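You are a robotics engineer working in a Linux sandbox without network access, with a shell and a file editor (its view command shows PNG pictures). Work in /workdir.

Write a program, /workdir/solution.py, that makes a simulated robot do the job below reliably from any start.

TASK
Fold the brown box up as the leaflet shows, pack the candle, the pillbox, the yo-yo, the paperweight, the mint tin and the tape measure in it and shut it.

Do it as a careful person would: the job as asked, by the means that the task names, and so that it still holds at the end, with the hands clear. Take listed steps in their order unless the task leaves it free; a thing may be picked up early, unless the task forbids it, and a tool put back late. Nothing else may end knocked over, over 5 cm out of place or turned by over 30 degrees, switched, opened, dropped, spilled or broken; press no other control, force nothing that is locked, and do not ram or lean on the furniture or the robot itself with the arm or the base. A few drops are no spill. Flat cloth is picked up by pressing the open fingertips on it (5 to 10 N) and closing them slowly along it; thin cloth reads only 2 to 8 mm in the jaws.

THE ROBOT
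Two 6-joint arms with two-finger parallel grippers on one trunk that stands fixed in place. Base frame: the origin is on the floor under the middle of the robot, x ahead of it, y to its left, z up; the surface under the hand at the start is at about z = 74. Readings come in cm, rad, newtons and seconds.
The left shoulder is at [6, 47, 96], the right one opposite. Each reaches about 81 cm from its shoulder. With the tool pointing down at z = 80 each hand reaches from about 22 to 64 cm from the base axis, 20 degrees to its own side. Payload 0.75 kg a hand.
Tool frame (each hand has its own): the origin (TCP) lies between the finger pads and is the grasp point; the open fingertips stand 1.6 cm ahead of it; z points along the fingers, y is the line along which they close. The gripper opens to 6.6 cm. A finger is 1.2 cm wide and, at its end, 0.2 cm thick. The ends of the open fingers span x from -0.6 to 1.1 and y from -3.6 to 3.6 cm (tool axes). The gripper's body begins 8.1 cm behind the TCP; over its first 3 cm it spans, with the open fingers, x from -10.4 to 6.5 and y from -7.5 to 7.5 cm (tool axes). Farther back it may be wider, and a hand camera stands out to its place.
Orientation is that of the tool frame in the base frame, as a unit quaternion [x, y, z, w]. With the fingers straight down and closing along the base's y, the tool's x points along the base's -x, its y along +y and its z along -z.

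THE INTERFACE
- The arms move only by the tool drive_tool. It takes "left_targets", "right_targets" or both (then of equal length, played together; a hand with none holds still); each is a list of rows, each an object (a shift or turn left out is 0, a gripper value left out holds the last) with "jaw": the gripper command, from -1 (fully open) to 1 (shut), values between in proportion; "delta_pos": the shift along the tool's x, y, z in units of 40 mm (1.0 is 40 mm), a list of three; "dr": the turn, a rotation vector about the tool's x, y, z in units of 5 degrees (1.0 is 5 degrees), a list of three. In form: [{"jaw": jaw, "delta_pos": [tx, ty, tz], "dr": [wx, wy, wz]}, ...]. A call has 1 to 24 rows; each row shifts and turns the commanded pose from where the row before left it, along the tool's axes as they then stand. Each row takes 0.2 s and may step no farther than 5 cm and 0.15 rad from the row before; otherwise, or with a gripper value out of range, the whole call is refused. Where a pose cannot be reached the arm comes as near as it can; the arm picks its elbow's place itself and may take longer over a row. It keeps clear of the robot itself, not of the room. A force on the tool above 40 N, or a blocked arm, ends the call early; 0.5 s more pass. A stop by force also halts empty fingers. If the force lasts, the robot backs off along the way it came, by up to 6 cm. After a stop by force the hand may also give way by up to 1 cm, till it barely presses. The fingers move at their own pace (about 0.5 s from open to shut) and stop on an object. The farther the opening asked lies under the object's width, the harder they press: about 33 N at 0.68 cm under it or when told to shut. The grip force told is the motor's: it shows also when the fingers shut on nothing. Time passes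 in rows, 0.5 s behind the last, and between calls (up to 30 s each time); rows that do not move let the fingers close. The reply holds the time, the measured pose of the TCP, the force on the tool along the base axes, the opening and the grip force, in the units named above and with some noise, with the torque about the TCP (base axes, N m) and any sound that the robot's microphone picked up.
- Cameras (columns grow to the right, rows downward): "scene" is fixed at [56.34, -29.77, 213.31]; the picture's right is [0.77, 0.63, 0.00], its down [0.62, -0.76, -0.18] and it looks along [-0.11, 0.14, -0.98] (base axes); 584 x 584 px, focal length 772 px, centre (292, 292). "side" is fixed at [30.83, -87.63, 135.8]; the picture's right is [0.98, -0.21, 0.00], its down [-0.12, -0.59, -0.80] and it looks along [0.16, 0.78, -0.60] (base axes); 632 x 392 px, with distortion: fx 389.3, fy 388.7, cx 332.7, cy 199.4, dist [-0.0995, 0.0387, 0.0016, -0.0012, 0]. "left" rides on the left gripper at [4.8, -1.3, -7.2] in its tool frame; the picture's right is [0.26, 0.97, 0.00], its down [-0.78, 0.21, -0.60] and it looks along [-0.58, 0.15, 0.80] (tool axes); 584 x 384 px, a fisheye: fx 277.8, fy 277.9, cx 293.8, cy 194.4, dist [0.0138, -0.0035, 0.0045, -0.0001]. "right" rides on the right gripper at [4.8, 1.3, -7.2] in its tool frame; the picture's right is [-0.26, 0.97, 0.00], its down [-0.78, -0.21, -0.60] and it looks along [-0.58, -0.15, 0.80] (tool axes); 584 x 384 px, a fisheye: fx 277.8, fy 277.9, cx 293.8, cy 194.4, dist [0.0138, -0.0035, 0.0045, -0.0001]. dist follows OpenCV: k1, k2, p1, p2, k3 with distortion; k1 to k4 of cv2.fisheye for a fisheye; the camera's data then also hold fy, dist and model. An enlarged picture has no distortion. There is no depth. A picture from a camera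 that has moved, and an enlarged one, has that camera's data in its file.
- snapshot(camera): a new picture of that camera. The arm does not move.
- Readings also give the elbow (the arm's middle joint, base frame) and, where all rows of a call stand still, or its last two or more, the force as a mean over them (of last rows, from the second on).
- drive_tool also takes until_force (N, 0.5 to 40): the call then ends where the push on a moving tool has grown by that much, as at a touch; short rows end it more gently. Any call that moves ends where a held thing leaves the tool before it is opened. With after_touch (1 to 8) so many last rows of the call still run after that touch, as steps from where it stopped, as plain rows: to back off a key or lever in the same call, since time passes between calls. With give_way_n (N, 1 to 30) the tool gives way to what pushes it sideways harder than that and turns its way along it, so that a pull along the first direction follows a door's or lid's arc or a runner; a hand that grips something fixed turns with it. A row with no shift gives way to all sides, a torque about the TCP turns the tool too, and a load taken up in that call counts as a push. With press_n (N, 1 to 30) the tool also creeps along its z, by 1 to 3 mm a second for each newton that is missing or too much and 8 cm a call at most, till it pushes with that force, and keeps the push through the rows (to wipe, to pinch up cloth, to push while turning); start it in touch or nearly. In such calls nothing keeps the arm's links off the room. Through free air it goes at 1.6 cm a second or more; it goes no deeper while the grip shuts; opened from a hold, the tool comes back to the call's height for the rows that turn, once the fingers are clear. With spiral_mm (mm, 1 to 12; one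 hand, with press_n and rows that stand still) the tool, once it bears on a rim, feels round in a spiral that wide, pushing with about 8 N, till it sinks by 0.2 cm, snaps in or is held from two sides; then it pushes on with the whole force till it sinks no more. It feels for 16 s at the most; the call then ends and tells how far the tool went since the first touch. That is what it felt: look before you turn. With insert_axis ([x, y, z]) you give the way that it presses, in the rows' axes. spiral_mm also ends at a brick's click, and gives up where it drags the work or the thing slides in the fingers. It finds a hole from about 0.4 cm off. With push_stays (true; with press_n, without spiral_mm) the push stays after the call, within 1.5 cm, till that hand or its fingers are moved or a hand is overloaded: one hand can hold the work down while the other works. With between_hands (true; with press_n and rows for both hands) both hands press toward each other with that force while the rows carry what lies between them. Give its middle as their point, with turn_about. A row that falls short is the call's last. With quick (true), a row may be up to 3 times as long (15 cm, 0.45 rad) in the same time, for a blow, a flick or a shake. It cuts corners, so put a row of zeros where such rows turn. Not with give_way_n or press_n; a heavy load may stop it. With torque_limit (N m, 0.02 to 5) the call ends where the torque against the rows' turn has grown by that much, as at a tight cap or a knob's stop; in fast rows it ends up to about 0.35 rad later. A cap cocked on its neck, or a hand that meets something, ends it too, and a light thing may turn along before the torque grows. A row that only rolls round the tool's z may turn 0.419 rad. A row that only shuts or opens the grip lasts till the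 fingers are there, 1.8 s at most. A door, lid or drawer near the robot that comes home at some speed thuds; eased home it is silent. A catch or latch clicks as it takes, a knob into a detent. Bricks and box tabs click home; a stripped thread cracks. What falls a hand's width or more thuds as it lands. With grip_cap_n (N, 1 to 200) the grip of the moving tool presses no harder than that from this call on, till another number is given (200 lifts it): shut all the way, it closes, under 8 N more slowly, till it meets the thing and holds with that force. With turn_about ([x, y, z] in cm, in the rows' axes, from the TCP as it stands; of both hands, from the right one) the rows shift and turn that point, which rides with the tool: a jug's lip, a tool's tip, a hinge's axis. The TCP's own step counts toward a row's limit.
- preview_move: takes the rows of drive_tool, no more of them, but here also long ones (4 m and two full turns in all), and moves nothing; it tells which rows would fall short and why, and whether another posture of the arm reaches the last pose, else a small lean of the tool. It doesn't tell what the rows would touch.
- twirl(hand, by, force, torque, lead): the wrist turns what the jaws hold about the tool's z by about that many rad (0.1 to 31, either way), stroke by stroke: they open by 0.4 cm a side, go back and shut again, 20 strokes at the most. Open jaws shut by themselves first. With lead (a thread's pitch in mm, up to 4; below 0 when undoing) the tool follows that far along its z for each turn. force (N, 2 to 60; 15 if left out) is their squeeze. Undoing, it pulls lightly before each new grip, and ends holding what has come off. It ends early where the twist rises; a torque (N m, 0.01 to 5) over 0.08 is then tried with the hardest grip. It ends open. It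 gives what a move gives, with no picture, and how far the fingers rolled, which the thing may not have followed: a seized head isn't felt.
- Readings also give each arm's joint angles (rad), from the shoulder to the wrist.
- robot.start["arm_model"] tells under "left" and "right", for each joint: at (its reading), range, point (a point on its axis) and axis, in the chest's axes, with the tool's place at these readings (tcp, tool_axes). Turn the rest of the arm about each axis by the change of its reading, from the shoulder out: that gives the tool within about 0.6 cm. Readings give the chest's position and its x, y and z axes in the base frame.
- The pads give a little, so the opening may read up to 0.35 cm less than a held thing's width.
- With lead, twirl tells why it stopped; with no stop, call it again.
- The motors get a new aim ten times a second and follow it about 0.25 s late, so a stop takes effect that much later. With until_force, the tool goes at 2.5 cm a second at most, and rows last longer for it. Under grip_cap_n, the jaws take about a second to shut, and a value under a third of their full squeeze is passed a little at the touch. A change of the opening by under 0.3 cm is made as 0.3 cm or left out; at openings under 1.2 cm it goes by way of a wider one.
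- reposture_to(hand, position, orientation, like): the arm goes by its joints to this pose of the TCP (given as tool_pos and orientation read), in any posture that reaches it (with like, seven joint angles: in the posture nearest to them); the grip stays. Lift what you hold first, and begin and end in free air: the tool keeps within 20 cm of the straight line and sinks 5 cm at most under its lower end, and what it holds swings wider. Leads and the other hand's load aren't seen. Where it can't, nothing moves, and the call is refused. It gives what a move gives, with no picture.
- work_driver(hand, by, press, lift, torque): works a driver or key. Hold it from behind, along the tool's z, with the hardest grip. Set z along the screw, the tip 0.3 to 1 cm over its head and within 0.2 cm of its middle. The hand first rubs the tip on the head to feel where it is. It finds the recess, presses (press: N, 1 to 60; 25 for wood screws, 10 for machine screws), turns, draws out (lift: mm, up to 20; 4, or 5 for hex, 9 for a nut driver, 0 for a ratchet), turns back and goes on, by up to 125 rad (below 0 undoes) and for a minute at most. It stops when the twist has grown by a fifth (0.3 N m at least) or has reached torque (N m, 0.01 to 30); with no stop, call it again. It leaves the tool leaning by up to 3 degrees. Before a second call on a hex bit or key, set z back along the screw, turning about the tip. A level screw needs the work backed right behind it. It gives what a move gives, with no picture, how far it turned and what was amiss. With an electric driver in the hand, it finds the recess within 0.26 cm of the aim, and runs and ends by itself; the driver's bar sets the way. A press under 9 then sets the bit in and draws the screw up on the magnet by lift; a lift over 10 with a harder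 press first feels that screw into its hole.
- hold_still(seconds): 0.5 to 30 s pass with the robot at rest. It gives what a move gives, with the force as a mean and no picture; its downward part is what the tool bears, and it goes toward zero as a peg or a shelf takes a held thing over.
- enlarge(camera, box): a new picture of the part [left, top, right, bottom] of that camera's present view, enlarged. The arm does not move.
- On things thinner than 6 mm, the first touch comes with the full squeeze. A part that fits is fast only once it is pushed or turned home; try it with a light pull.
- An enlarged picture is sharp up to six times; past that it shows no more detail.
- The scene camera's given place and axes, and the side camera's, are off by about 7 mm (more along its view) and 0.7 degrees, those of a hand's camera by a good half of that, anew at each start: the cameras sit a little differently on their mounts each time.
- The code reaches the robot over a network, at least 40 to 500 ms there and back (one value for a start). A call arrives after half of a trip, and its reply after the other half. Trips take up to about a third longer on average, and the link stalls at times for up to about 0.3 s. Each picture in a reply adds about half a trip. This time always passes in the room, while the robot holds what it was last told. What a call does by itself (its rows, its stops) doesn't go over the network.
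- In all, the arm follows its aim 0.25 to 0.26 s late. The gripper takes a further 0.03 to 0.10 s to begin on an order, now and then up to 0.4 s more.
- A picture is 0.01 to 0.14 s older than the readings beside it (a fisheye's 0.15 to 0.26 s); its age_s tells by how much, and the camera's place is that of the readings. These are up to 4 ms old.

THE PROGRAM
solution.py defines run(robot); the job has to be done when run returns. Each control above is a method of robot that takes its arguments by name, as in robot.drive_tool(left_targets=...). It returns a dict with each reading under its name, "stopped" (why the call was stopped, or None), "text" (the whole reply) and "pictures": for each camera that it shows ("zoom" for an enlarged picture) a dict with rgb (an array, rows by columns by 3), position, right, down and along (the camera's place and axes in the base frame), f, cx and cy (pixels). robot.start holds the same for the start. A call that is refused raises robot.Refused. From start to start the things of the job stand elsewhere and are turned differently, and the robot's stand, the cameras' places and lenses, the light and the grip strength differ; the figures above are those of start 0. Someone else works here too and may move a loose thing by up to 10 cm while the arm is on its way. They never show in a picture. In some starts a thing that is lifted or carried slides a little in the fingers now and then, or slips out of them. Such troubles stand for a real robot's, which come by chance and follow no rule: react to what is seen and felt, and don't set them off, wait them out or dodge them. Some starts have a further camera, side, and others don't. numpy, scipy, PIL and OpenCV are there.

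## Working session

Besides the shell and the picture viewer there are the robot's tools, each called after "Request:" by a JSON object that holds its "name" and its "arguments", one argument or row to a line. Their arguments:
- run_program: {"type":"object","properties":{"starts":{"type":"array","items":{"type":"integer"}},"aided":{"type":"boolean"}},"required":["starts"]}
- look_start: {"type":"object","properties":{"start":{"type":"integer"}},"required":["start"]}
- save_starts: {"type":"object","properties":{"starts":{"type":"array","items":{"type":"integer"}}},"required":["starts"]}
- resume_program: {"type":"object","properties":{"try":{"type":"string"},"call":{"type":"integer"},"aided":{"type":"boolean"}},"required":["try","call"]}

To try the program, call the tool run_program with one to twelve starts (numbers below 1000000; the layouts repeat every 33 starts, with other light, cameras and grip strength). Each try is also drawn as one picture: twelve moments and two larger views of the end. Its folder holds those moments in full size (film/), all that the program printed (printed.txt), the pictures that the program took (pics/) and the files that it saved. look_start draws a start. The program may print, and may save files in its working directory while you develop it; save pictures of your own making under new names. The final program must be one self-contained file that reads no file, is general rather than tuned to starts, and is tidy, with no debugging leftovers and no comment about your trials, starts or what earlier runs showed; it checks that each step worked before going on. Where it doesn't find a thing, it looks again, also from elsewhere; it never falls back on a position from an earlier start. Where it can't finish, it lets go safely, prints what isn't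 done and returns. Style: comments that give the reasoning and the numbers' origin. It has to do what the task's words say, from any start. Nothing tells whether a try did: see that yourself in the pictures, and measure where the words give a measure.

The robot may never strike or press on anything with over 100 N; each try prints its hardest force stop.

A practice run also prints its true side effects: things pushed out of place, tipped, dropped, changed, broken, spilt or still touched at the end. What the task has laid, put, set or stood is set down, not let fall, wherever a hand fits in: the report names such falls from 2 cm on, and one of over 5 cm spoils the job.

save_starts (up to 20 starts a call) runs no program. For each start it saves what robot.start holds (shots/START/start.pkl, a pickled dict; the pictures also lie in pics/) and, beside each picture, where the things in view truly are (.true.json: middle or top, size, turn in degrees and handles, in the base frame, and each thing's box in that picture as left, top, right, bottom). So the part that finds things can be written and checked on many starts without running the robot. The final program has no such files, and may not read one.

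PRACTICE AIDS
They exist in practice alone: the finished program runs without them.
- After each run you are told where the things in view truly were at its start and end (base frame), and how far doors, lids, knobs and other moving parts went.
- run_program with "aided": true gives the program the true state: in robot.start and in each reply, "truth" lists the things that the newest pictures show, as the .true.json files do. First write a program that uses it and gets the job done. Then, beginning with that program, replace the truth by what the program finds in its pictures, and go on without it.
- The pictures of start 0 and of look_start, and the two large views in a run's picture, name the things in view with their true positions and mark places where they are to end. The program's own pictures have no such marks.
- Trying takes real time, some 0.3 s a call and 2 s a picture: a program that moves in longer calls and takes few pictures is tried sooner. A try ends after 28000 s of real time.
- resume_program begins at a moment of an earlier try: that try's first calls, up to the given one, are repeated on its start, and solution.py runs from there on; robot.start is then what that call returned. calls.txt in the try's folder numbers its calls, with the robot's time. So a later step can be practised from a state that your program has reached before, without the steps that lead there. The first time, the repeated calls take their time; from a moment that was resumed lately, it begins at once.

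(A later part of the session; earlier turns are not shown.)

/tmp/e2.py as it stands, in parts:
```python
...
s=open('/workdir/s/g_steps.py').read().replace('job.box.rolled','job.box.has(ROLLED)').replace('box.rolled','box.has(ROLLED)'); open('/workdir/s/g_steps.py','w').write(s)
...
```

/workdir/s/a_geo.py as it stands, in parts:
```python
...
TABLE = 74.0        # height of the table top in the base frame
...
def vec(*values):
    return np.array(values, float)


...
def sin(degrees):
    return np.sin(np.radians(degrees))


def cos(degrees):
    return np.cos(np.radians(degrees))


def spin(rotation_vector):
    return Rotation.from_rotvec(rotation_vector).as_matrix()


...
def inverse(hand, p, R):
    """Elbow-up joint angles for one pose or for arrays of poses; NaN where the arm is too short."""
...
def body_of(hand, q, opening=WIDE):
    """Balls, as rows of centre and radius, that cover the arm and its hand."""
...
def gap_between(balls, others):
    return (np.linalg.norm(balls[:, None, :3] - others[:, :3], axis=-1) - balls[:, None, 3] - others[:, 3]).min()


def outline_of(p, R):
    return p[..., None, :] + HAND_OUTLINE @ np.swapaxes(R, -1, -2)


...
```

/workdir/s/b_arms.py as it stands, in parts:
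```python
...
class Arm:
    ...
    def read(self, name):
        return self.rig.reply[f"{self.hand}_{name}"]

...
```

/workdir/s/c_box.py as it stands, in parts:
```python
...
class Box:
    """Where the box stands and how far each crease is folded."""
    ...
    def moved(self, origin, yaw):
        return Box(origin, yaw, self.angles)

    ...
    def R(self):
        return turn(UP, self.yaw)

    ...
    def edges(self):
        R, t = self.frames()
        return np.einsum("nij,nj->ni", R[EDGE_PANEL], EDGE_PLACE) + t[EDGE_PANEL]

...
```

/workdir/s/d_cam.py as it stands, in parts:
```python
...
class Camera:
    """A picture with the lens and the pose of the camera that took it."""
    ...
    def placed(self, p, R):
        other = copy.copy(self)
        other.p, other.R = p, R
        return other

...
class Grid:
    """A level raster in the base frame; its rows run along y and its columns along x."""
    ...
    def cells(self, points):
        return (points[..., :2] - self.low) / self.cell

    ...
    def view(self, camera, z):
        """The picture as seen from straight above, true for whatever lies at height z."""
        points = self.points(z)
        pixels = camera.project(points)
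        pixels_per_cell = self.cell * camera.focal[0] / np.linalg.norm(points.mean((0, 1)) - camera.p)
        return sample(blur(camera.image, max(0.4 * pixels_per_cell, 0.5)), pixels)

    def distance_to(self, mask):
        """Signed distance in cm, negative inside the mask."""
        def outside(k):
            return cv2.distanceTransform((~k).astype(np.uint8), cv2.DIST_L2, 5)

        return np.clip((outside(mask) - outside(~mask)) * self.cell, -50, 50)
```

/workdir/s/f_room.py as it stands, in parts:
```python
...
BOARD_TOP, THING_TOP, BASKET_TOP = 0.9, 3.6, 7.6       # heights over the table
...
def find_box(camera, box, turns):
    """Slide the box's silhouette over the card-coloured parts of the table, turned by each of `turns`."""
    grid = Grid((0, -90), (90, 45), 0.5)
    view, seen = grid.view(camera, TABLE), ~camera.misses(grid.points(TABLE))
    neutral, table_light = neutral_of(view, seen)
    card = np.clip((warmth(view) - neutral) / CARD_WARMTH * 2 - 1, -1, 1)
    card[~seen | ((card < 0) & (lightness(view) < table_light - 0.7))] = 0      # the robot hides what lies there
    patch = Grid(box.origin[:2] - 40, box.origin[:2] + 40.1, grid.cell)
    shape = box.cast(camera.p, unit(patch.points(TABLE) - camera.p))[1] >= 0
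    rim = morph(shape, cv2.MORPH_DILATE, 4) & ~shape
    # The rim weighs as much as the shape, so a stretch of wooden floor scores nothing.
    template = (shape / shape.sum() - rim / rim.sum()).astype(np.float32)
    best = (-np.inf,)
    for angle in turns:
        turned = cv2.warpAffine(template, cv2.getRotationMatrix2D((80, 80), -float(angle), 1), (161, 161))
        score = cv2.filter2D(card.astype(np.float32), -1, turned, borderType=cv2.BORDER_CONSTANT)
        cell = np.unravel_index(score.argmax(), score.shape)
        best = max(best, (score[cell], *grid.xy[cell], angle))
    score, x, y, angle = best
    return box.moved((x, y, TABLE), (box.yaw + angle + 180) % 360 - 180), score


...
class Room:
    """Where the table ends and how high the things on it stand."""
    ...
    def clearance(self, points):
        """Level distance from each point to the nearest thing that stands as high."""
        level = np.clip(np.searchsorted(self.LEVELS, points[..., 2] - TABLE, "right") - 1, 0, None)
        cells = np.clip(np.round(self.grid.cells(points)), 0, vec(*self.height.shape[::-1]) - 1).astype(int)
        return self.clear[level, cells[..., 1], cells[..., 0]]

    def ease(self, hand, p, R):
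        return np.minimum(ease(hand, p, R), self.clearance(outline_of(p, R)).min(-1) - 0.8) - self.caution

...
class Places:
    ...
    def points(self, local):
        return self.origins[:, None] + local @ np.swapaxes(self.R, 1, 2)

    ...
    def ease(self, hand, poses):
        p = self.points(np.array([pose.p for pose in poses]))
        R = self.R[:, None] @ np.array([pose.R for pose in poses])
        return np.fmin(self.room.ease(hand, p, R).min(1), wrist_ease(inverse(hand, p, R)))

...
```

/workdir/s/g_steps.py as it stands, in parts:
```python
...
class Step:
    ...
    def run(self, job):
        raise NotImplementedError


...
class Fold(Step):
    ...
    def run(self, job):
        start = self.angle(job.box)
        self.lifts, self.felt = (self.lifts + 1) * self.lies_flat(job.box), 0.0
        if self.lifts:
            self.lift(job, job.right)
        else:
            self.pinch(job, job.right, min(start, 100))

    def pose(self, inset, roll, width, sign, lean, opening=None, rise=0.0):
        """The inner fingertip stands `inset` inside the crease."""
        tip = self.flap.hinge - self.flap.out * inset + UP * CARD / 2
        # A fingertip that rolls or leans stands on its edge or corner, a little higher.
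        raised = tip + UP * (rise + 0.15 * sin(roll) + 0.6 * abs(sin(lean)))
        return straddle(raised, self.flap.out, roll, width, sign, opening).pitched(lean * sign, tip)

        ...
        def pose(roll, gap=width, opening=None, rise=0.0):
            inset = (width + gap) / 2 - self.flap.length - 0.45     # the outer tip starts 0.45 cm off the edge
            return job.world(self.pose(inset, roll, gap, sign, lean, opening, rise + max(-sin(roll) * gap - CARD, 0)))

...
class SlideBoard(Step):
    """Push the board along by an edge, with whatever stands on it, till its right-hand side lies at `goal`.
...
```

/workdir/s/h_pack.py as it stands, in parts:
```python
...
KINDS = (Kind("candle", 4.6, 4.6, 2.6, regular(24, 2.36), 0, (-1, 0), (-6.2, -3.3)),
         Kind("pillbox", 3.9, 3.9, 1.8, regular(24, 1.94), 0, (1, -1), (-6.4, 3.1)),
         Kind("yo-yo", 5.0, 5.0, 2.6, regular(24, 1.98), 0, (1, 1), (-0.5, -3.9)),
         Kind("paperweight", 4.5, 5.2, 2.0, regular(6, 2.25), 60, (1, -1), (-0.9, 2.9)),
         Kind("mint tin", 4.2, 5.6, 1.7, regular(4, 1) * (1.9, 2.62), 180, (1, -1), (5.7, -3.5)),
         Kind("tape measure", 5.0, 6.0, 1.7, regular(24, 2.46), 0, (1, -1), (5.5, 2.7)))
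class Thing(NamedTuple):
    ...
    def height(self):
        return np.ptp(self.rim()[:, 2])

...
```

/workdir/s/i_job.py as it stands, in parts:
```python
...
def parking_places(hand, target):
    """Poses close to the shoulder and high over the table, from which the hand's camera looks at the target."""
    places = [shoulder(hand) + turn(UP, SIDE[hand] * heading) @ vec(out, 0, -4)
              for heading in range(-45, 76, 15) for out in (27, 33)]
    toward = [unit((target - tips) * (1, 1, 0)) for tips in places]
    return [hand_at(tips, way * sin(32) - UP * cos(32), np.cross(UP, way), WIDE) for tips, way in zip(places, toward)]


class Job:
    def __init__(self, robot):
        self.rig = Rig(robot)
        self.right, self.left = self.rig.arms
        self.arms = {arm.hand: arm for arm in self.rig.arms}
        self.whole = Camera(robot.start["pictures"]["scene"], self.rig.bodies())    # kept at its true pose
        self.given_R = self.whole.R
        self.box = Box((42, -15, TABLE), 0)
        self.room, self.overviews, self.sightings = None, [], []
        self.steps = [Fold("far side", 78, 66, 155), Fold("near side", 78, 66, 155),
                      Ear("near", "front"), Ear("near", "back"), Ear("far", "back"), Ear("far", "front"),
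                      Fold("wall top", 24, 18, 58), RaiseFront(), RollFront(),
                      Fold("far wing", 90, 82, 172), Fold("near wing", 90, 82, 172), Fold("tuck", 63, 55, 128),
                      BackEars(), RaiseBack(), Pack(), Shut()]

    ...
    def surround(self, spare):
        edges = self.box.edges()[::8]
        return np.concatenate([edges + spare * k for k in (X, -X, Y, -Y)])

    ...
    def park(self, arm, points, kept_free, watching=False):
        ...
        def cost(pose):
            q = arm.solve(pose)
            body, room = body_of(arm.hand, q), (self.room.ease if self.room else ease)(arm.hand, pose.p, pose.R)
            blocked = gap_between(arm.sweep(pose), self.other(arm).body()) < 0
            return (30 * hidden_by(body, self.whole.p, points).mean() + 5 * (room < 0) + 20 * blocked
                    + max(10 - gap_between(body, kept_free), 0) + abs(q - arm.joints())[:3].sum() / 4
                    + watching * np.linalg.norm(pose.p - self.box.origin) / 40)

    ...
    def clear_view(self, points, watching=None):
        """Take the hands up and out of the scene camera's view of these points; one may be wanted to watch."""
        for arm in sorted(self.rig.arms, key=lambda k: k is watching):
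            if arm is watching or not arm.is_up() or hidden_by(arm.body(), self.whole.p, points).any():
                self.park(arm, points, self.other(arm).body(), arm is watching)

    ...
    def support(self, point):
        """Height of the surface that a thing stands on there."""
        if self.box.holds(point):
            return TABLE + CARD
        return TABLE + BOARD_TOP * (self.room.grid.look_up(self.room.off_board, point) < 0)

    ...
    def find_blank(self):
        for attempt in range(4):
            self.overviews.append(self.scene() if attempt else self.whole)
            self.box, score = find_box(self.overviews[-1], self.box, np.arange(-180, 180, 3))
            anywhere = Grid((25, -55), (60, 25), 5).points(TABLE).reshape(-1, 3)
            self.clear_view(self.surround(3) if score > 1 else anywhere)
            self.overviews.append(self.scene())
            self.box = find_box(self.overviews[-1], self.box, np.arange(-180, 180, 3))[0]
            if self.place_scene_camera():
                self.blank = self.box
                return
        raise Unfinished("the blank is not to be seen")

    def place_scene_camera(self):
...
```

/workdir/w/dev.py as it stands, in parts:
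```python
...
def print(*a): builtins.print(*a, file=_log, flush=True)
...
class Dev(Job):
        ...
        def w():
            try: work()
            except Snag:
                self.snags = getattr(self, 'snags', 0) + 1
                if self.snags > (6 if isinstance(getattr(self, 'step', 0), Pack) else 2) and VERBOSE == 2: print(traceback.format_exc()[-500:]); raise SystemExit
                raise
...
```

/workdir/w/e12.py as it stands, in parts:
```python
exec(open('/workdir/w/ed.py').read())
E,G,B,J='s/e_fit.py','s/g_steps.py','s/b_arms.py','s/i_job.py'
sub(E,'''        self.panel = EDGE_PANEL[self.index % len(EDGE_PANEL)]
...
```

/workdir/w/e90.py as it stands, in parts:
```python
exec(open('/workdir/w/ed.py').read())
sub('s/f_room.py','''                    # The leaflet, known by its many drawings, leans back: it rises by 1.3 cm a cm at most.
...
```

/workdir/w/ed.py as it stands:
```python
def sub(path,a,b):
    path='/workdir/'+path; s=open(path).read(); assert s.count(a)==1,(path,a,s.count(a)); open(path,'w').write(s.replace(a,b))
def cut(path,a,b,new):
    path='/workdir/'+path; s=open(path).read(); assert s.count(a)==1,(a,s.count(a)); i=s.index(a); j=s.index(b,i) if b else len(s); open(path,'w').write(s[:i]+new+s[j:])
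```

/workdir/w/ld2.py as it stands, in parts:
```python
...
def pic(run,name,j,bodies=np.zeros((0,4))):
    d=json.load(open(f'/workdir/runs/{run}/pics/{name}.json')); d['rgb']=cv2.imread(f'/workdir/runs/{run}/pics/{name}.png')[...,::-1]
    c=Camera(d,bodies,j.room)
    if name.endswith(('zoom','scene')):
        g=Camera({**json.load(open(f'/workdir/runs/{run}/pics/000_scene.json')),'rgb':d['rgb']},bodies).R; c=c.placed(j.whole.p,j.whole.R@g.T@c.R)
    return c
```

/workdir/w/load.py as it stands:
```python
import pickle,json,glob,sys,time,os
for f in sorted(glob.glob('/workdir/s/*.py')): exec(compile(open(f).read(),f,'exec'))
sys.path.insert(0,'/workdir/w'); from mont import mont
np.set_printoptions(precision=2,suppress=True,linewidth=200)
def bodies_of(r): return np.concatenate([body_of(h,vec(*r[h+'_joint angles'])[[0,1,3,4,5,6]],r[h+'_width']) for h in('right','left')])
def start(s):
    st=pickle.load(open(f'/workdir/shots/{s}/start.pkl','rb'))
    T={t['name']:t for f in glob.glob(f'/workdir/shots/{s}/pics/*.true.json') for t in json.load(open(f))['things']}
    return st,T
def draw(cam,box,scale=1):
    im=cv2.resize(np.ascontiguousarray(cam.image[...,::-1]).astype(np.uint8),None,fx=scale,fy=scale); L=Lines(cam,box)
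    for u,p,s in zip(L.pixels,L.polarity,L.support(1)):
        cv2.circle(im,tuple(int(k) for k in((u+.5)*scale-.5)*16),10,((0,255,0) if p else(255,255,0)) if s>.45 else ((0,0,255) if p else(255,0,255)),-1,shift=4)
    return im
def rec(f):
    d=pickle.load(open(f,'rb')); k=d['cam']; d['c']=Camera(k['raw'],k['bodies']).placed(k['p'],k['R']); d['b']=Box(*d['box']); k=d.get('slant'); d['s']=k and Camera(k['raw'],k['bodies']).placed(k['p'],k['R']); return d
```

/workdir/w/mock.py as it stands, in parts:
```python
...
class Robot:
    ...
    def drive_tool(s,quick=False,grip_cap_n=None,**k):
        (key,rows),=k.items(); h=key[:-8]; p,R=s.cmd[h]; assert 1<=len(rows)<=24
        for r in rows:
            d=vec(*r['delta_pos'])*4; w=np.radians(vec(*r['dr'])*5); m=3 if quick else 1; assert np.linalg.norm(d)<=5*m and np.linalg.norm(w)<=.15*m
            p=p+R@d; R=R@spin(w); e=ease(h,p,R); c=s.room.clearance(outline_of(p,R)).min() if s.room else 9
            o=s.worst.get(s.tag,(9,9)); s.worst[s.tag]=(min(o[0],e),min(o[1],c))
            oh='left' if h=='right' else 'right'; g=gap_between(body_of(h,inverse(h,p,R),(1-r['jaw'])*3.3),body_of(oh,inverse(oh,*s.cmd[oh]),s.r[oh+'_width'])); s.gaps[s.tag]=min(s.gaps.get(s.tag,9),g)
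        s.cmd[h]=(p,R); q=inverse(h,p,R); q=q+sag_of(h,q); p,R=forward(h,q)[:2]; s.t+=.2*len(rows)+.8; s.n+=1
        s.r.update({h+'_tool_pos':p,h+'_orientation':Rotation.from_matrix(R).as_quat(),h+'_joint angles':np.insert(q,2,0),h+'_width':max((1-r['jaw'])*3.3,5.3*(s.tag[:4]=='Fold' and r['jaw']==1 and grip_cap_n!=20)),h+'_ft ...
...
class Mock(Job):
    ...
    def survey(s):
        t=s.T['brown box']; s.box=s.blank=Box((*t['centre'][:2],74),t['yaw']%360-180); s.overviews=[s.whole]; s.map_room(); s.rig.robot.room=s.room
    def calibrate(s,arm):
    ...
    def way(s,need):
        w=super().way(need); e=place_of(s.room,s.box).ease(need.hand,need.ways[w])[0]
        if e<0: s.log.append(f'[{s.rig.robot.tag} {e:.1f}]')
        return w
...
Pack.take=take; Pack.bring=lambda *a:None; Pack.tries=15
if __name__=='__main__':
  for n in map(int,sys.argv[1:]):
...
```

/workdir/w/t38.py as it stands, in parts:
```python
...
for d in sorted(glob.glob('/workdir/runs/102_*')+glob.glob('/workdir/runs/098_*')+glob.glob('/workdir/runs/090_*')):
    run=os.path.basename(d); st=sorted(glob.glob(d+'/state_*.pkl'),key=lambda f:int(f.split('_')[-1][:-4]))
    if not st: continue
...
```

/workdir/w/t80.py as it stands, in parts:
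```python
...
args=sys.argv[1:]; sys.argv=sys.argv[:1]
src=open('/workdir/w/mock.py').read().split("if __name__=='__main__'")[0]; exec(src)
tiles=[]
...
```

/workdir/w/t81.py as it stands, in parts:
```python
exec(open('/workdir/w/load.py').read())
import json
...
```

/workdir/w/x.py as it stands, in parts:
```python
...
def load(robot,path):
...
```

View /workdir/w/o.png

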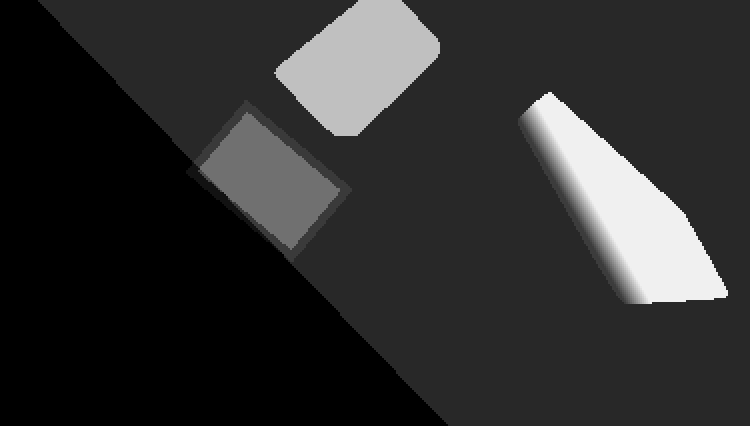

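```bash
cd /workdir; grep -n "class SlideBoard" -A75 s/g_steps.py; cat > w/t82.py <<'E'
import sys
args=sys.argv[1:]; sys.argv=sys.argv[:1]
src=open('/workdir/w/mock.py').read().split("if __name__=='__main__'")[0]; exec(src)
A,B,C,D=vec(64.62,-38.75,74),vec(29.82,-61.17,74),vec(72.05,-51.36,102),vec(36.77,-72.97,102)
SHEET=np.array([(*((A+(B-A)*u)*(1-v)+(C+(D-C)*u)*v),0) for u in np.linspace(0,1,42) for v in np.linspace(0,1,30)])
_dt=Robot.drive_tool; LOG=[]
def dt(s,quick=False,grip_cap_n=None,**k):
    (key,rows),=k.items(); h=key[:-8]; p,R=s.cmd[h]; worst=(99,)
    for i,r in enumerate(rows):
        p=p+R@(vec(*r['delta_pos'])*4); R=R@spin(np.radians(vec(*r['dr'])*5))
        g=gap_between(body_of(h,inverse(h,p,R)),SHEET); o=gap_between(np.c_[outline_of(p,R),np.zeros(16)],SHEET); c=s.room.clearance(outline_of(p,R)).min() if s.room else 99
        worst=min(worst,(round(g,1),round(o,1),round(c,1),i,len(rows),tuple(p.round())))
    if worst[0]<float(args[1]): LOG.append((s.n,s.tag,worst,tuple(p.round())))
    return _dt(s,quick,grip_cap_n,**k)
Robot.drive_tool=dt
st,T=start(int(args[0])); r=Robot(st); j=Mock(r); j.T=T; r.cmd={a.hand:a.sent[:2] for a in j.rig.arms}; j.log=[]
t=T['brown box']; j.box=Box((*t['centre'][:2],74),t['yaw']%360-180); r.tag='first'; j.clear_view(j.surround(3))
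d=17; way=vec(cos(50),sin(50)); moved=[0]
def map_room(s=j):
    Job.map_room(s); R=s.room; xy=R.grid.xy; r.room=R
    old=R.off_board<2; R.height[old]=0
    c=vec(42.9,-2.05)+way*moved[0]; u=(xy-c)@way; v=(xy-c)@vec(-way[1],way[0]); board=(abs(u)<14)&(abs(v)<9.5)
    R.off_board=R.grid.distance_to(board); R.height=np.maximum(R.height,np.select([R.off_board < -1.8, board], [THING_TOP, BOARD_TOP], 0.0))
    R.clear = np.array([R.grid.distance_to(R.height > max(level - 0.6, 0)) for level in R.LEVELS])
j.map_room=map_room
for k in KINDS: T[k.name]['centre']=list(vec(*T[k.name]['centre'])+np.r_[way*d,0])
_sr=SlideBoard.run
def sr(self,job):
    _sr(self,job); moved[0]=17-moved[0]
SlideBoard.run=sr
j.survey_anew=map_room
j.place_scene_camera=lambda: True
j.run()
print(' '.join(j.log))
for l in LOG: print(str(l).replace('np.float64','').replace('np.float32',''))
E
python3 w/t82.py 3 3 2>&1 | cut -c1-200 | tail -70
```

```text
816:class SlideBoard(Step):
817-    """Push the board along by an edge, with whatever stands on it, till its right-hand side lies at `goal`.
818-
819-    It clings to the table too well to be dragged by a press on its top."""
820-
821-    def __init__(self, name, goal, length):
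822-        self.name, self.goal, self.length = name, goal, length
823-
824-    def done(self, job):
825-        job.survey_anew()
826-        side = job.room.board_side()
827-        turned = side.inward @ self.goal.inward < cos(12)
828-        return not turned and np.linalg.norm(side.point(self.length / 2) - self.goal.point(self.length / 2)) < 2.2
829-
830-    def needs(self, box):
831-        return []
832-
833-    def run(self, job):
834-        overlap = HALF_DEPTH + 1 - job.box.local(self.goal.corners)[:, 1].min()
835-        if overlap > 0:
836-            self.push_box(job, job.right, overlap + 1.5)
837-            return
838-        side = job.room.board_side()
839-        # Spread fingertips keep the laden board straight. The left hand has to roll to reach, so it keeps them close.
840-        away = (self.goal.point(0) - side.point(0)) @ side.inward > 0
841-        arm, edge, sign, opening = (job.right, 0, 1, 5.0) if away else (job.left, self.length, -1, 1.3)
842-        high, low, end = (eased(arm.hand, hand_at(k.point(edge - sign * gap) + height * UP, -UP,
843-                                                  np.cross(UP, k.inward), opening), spare=1)
844-                          for k, gap, height in ((side, 4.5, 2), (side, 1.5, 0.55), (self.goal, 0.3, 0.55)))
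845-        job.hover(arm, job.box.own(high), 5, glance=False)
846-        arm.line(high)
847-        # The fingertips have to stay within the board's thickness, and they jam if they touch the table.
848-        for pose in arm.straight(low, step=1.3) + arm.straight(end, step=2, start=low):
849-            arm.line(pose, step=0.7)
850-            arm.trim = np.clip(arm.trim + 0.7 * (pose.tips - arm.pose().tips) * UP, -1, 1)
851-        arm.line(arm.goal.shifted(-sign * side.inward), arm.goal.shifted(4 * UP - sign * side.inward))
852-
853-    @staticmethod
854-    def push_box(job, arm, by):
855-        """The box stands where the board belongs; it is pushed back by its stiff front wall."""
856-        start = hand_at(vec(0, HALF_DEPTH + 2.5, RIM - 1.5), -UP, -X, WIDE)
857-        job.hover(arm, start)
858-        arm.line(job.world(start))
859-        arm.line(*(job.world(start.shifted(-k * Y)) for k in (by + 1.5, by - 0.5)), step=0.7)
860-        job.box = job.box.moved(job.box.point(-by * Y), job.box.yaw)
cal6 SlideBtba>(33,-18,-53) cal7 cal8 Foldtns>(41,-24,-52) Foldtwt>(35,-20,-12) RollFriis>(35,-11,32) BackEatbe>(37,-12,16) mR25 cL25(52,0) cR25 pL25(52,0) pR20 yL25(52,0) yR25 pL25(52,0) pR20 tR25 Sh
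(0, 'first', ((-0.2), (0.4), 99, 15, 19, ((29.0), (-65.0), (94.0))), ((25.0), (-67.0), (94.0)))
(1, 'cal', ((0.4), (1.1), (-2.6), 1, 20, ((27.0), (-64.0), (94.0))), ((29.0), (-38.0), (93.0)))
(368, 'Foldftt', ((2.9), (3.8), (3.4), 3, 5, ((53.0), (-39.0), (78.0))), ((53.0), (-39.0), (78.0)))
(382, 'Foldftt', ((2.9), (3.8), (3.4), 3, 5, ((53.0), (-39.0), (78.0))), ((53.0), (-39.0), (78.0)))
(434, 'RaiseBtbw', ((1.6), (2.7), (1.8), 3, 4, ((53.0), (-31.0), (78.0))), ((53.0), (-31.0), (78.0)))
(435, 'RaiseBtbw', ((1.6), (2.7), (1.8), 0, 2, ((53.0), (-31.0), (78.0))), ((53.0), (-31.0), (78.0)))
(436, 'RaiseBtbw', ((1.6), (2.7), (1.8), 0, 20, ((53.0), (-31.0), (78.0))), ((49.0), (-17.0), (91.0)))
```

```bash
cd /workdir; cat > w/e91.py <<'E'
exec(open('/workdir/w/ed.py').read())
sub('s/i_job.py','''            body, room = body_of(arm.hand, q), (self.room.ease if self.room else ease)(arm.hand, pose.p, pose.R)
''','''            body, room = body_of(arm.hand, q), self.room.ease(arm.hand, pose.p, pose.R)
''')
sub('s/i_job.py','''            anywhere = Grid((25, -55), (60, 25), 5).points(TABLE).reshape(-1, 3)
''','''            self.blank = self.box
            self.map_room()         # a rough map is enough to keep the hands off the leaflet as they make way
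            anywhere = Grid((25, -55), (60, 25), 5).points(TABLE).reshape(-1, 3)
''')
sub('w/t82.py',"r.tag='first'; j.clear_view","r.tag='first'; j.overviews=[j.whole]; j.blank=j.box; j.map_room(); j.clear_view")
E
python3 w/e91.py; python3 w/t82.py 3 4 2>&1 | cut -c1-200 | tail -30
cat > w/t83.py <<'E'
exec(open('/workdir/w/load.py').read())
for run in sys.argv[1:]:
    f=min(glob.glob(run+'/state_*.pkl'),key=lambda f:int(f.split('_')[-1][:-4])); s=pickle.load(open(f,'rb'))
    first=glob.glob(run+'/pics/000_scene.json')[0]; d=json.load(open(first)); d['rgb']=cv2.imread(first[:-4]+'png')[...,::-1]
    ov=s['overviews']; w=s['whole']
    c0=Camera(d,w['bodies']); box,score=find_box(c0,Box((42,-15,TABLE),0),np.arange(-180,180,3)); R0=Room([c0],box)
    R1=Room([Camera(k['raw'],k['bodies']).placed(w['p'],w['R']) for k in ov],Box(*s['blank']))
    e=box.edges(); a,b=R0.support(e),R1.support(e)
    pl=[parking_places(h,box.origin) for h in('right','left')]
    blocked=[sum((R.ease(h,p.p,p.R)<0)and(ease(h,p.p,p.R)>=0) for p in ps) for R in(R0,R1) for h,ps in zip(('right','left'),pl)]
    print(run[5:],round(score,2),'edge diff',abs(a-b).max().round(1),'off',(a<0).mean().round(2),(b<0).mean().round(2),'blocked',[int(k) for k in blocked],flush=True)
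E
ls -d runs/132* runs/126* runs/125* runs/122* | xargs -P2 -n 6 python3 w/t83.py
```

```text
cal6 SlideBtba>(33,-18,-53) cal7 cal8 Foldtns>(41,-24,-52) Foldtwt>(35,-20,-12) RollFriis>(35,-11,32) BackEatbe>(37,-12,16) mR25 cL25(52,0) cR25 pL25(52,0) pR20 yL25(52,0) yR25 pL25(52,0) pR20 tR25 Sh
(26, 'SlideBtba', ((3.9), (4.9), (3.0), 13, 18, ((36.0), (-53.0), (94.0))), ((33.0), (-55.0), (94.0)))
(360, 'Foldftt', ((3.6), (5.1), (4.3), 2, 3, ((52.0), (-37.0), (78.0))), ((52.0), (-37.0), (78.0)))
(361, 'Foldftt', ((3.4), (4.9), (3.8), 1, 2, ((52.0), (-37.0), (77.0))), ((52.0), (-37.0), (77.0)))
(362, 'Foldftt', ((3.4), (4.9), (3.8), 0, 2, ((52.0), (-37.0), (77.0))), ((52.0), (-37.0), (77.0)))
(363, 'Foldftt', ((3.4), (4.9), (3.8), 0, 2, ((52.0), (-37.0), (77.0))), ((52.0), (-37.0), (77.0)))
(364, 'Foldftt', ((3.4), (4.9), (3.8), 0, 2, ((52.0), (-37.0), (77.0))), ((52.0), (-37.0), (77.0)))
(365, 'Foldftt', ((3.4), (4.9), (3.8), 0, 2, ((52.0), (-37.0), (77.0))), ((52.0), (-37.0), (77.0)))
(366, 'Foldftt', ((3.7), (5.1), (4.4), 0, 3, ((52.0), (-37.0), (77.0))), ((52.0), (-37.0), (77.0)))
(368, 'Foldftt', ((2.9), (3.8), (3.4), 3, 5, ((53.0), (-39.0), (78.0))), ((53.0), (-39.0), (78.0)))
(373, 'Foldftt', ((3.6), (5.1), (4.1), 2, 3, ((52.0), (-37.0), (78.0))), ((52.0), (-37.0), (78.0)))
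(374, 'Foldftt', ((3.3), (4.8), (3.8), 1, 2, ((52.0), (-37.0), (77.0))), ((52.0), (-37.0), (77.0)))
(375, 'Foldftt', ((3.3), (4.8), (3.8), 0, 2, ((52.0), (-37.0), (77.0))), ((52.0), (-37.0), (77.0)))
(376, 'Foldftt', ((3.3), (4.8), (3.8), 0, 2, ((52.0), (-37.0), (77.0))), ((52.0), (-37.0), (77.0)))
(377, 'Foldftt', ((3.3), (4.8), (3.8), 0, 2, ((52.0), (-37.0), (77.0))), ((52.0), (-37.0), (77.0)))
(378, 'Foldftt', ((3.3), (4.8), (3.8), 0, 2, ((52.0), (-37.0), (77.0))), ((52.0), (-37.0), (77.0)))
(379, 'Foldftt', ((3.7), (5.1), (4.4), 0, 3, ((52.0), (-37.0), (77.0))), ((52.0), (-37.0), (77.0)))
(382, 'Foldftt', ((2.9), (3.8), (3.4), 3, 5, ((53.0), (-39.0), (78.0))), ((53.0), (-39.0), (78.0)))
(433, 'RaiseBtbw', ((3.3), (4.4), (2.6), 10, 12, ((53.0), (-33.0), (85.0))), ((53.0), (-33.0), (85.0)))
(434, 'RaiseBtbw', ((1.6), (2.7), (1.8), 3, 4, ((53.0), (-31.0), (78.0))), ((53.0), (-31.0), (78.0)))
(435, 'RaiseBtbw', ((1.6), (2.7), (1.8), 0, 2, ((53.0), (-31.0), (78.0))), ((53.0), (-31.0), (78.0)))
(436, 'RaiseBtbw', ((1.6), (2.7), (1.8), 0, 20, ((53.0), (-31.0), (78.0))), ((49.0), (-17.0), (91.0)))
(531, 'Shutstl', ((3.8), (5.8), (4.6), 1, 5, ((30.0), (-44.0), (83.0))), ((31.0), (-38.0), (84.0)))
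122_start189 1.54 edge diff 0.0 off 0.03 0.03 blocked [0, 0, 0, 0]
122_start195 0.82 edge diff 0.4 off 0.16 0.15 blocked [0, 0, 0, 0]
122_start190 1.07 edge diff 0.8 off 0.02 0.02 blocked [0, 0, 0, 0]
122_start196 1.48 edge diff 0.4 off 0.0 0.0 blocked [0, 0, 0, 0]
122_start197 1.09 edge diff 1.2 off 0.02 0.01 blocked [0, 0, 0, 0]
122_start191 1.09 edge diff 2.5 off 0.0 0.0 blocked [0, 0, 0, 0]
122_start198 1.14 edge diff 0.8 off 0.0 0.0 blocked [0, 0, 0, 0]
122_start192 1.04 edge diff 0.8 off 0.0 0.0 blocked [0, 0, 0, 0]
122_start199 1.13 edge diff 1.2 off 0.0 0.0 blocked [0, 0, 0, 0]
122_start193 1.11 edge diff 0.4 off 0.0 0.0 blocked [0, 0, 0, 0]
122_start194 1.43 edge diff 0.4 off 0.0 0.0 blocked [0, 0, 0, 0]
122_start200 1.06 edge diff 1.2 off 0.0 0.0 blocked [0, 0, 0, 0]
125_start202 0.83 edge diff 1.2 off 0.02 0.01 blocked [0, 0, 0, 0]
125_start208 1.22 edge diff 1.6 off 0.04 0.06 blocked [0, 0, 0, 0]
125_start203 1.61 edge diff 0.0 off 0.01 0.01 blocked [0, 0, 0, 0]
125_start209 0.79 edge diff 1.2 off 0.1 0.13 blocked [0, 0, 0, 0]
125_start204 1.09 edge diff 1.4 off 0.0 0.0 blocked [0, 0, 0, 0]
125_start210 1.18 edge diff 1.2 off 0.0 0.0 blocked [0, 0, 0, 0]
125_start205 1.12 edge diff 1.5 off 0.02 0.04 blocked [0, 0, 0, 0]
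125_start211 0.93 edge diff 0.8 off 0.09 0.08 blocked [0, 0, 0, 0]
125_start206 1.1 edge diff 2.4 off 0.0 0.0 blocked [0, 0, 0, 0]
125_start212 1.01 edge diff 0.0 off 0.0 0.0 blocked [0, 0, 0, 0]
125_start207 0.82 edge diff 1.6 off 0.13 0.17 blocked [0, 0, 0, 0]
125_start213 1.41 edge diff 0.4 off 0.0 0.0 blocked [0, 0, 0, 0]
126_start207 0.82 edge diff 1.2 off 0.13 0.16 blocked [0, 0, 0, 0]
126_start219 0.87 edge diff 2.0 off 0.13 0.09 blocked [0, 0, 0, 0]
126_start214 1.12 edge diff 0.8 off 0.03 0.02 blocked [0, 0, 0, 0]
126_start220 0.94 edge diff 1.2 off 0.01 0.01 blocked [0, 0, 0, 0]
126_start215 1.09 edge diff 0.8 off 0.0 0.0 blocked [0, 0, 0, 0]
126_start221 0.76 edge diff 0.0 off 0.0 0.0 blocked [0, 0, 0, 0]
126_start222 1.16 edge diff 0.8 off 0.03 0.04 blocked [0, 0, 0, 0]
126_start216 1.28 edge diff 0.8 off 0.0 0.0 blocked [0, 0, 0, 0]
126_start223 0.9 edge diff 2.8 off 0.03 0.0 blocked [0, 0, 0, 0]
126_start217 1.24 edge diff 0.8 off 0.03 0.02 blocked [0, 0, 0, 0]
126_start224 1.67 edge diff 1.2 off 0.0 0.0 blocked [0, 0, 0, 0]
126_start218 1.31 edge diff 0.0 off 0.0 0.0 blocked [0, 0, 0, 0]
132_start231 1.42 edge diff 0.8 off 0.0 0.0 blocked [0, 0, 0, 0]
132_start225 1.34 edge diff 1.2 off 0.0 0.0 blocked [0, 0, 0, 0]
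132_start226 1.29 edge diff 0.8 off 0.0 0.0 blocked [0, 0, 0, 0]
132_start232 1.05 edge diff 2.0 off 0.0 0.0 blocked [0, 0, 0, 0]
132_start227 1.71 edge diff 0.0 off 0.0 0.0 blocked [0, 0, 0, 0]
132_start233 1.0 edge diff 0.4 off 0.0 0.0 blocked [0, 0, 0, 0]
132_start234 0.82 edge diff 1.4 off 0.0 0.0 blocked [5, 0, 5, 0]
132_start228 0.68 edge diff 2.4 off 0.17 0.22 blocked [0, 0, 0, 0]
132_start243 1.48 edge diff 3.9 off 0.0 0.0 blocked [0, 0, 0, 0]
132_start229 1.22 edge diff 0.8 off 0.0 0.01 blocked [0, 0, 0, 0]
132_start267 0.59 edge diff 8.8 off 0.0 0.0 blocked [1, 0, 4, 0]
132_start230 0.69 edge diff 1.2 off 0.04 0.09 blocked [0, 0, 0, 0]
```

```bash
cd /workdir; cat > w/t84.py <<'E'
exec(open('/workdir/w/load.py').read())
tiles=[]
for run in sys.argv[1:]:
    f=min(glob.glob(run+'/state_*.pkl'),key=lambda f:int(f.split('_')[-1][:-4])); s=pickle.load(open(f,'rb'))
    first=glob.glob(run+'/pics/000_scene.json')[0]; d=json.load(open(first)); d['rgb']=cv2.imread(first[:-4]+'png')[...,::-1]
    w=s['whole']; c0=Camera(d,w['bodies']); box,score=find_box(c0,Box((42,-15,TABLE),0),np.arange(-180,180,3)); R=Room([c0],box)
    v=R.grid.view(c0,TABLE); v=np.clip(v/np.percentile(v,98),0,1)*255
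    v=np.ascontiguousarray(v[...,::-1].astype(np.uint8))
    for m,col in ((R.height>1,(255,0,0)),(R.height>8.5,(0,255,0)),(R.height>20,(0,0,255)),(R.support(R.grid.xy)>0,(255,0,255))):
        cs,_=cv2.findContours(m.astype(np.uint8),cv2.RETR_LIST,cv2.CHAIN_APPROX_NONE); cv2.drawContours(v,cs,-1,col,1)
    for u in R.grid.cells(box.edges()): cv2.circle(v,tuple(int(k) for k in u),0,(0,255,255))
    for p in parking_places('right',box.origin): cv2.circle(v,tuple(int(k) for k in R.grid.cells(p.p)),2,(0,0,255) if R.ease('right',p.p,p.R)<0 else (255,255,255),-1)
    tiles.append(cv2.resize(np.ascontiguousarray(v.transpose(1,0,2)[::-1,::-1]),None,fx=2,fy=2))
while len(tiles)%2: tiles.append(tiles[0]*0)
cv2.imwrite('/workdir/w/o.png',np.vstack([np.hstack(tiles[i:i+2]) for i in range(0,len(tiles),2)]))
E
python3 w/t84.py runs/132_start267 runs/132_start234 runs/131_start3 runs/131_start36 runs/131_start69 runs/132_start243
```

```text
(no output)
```

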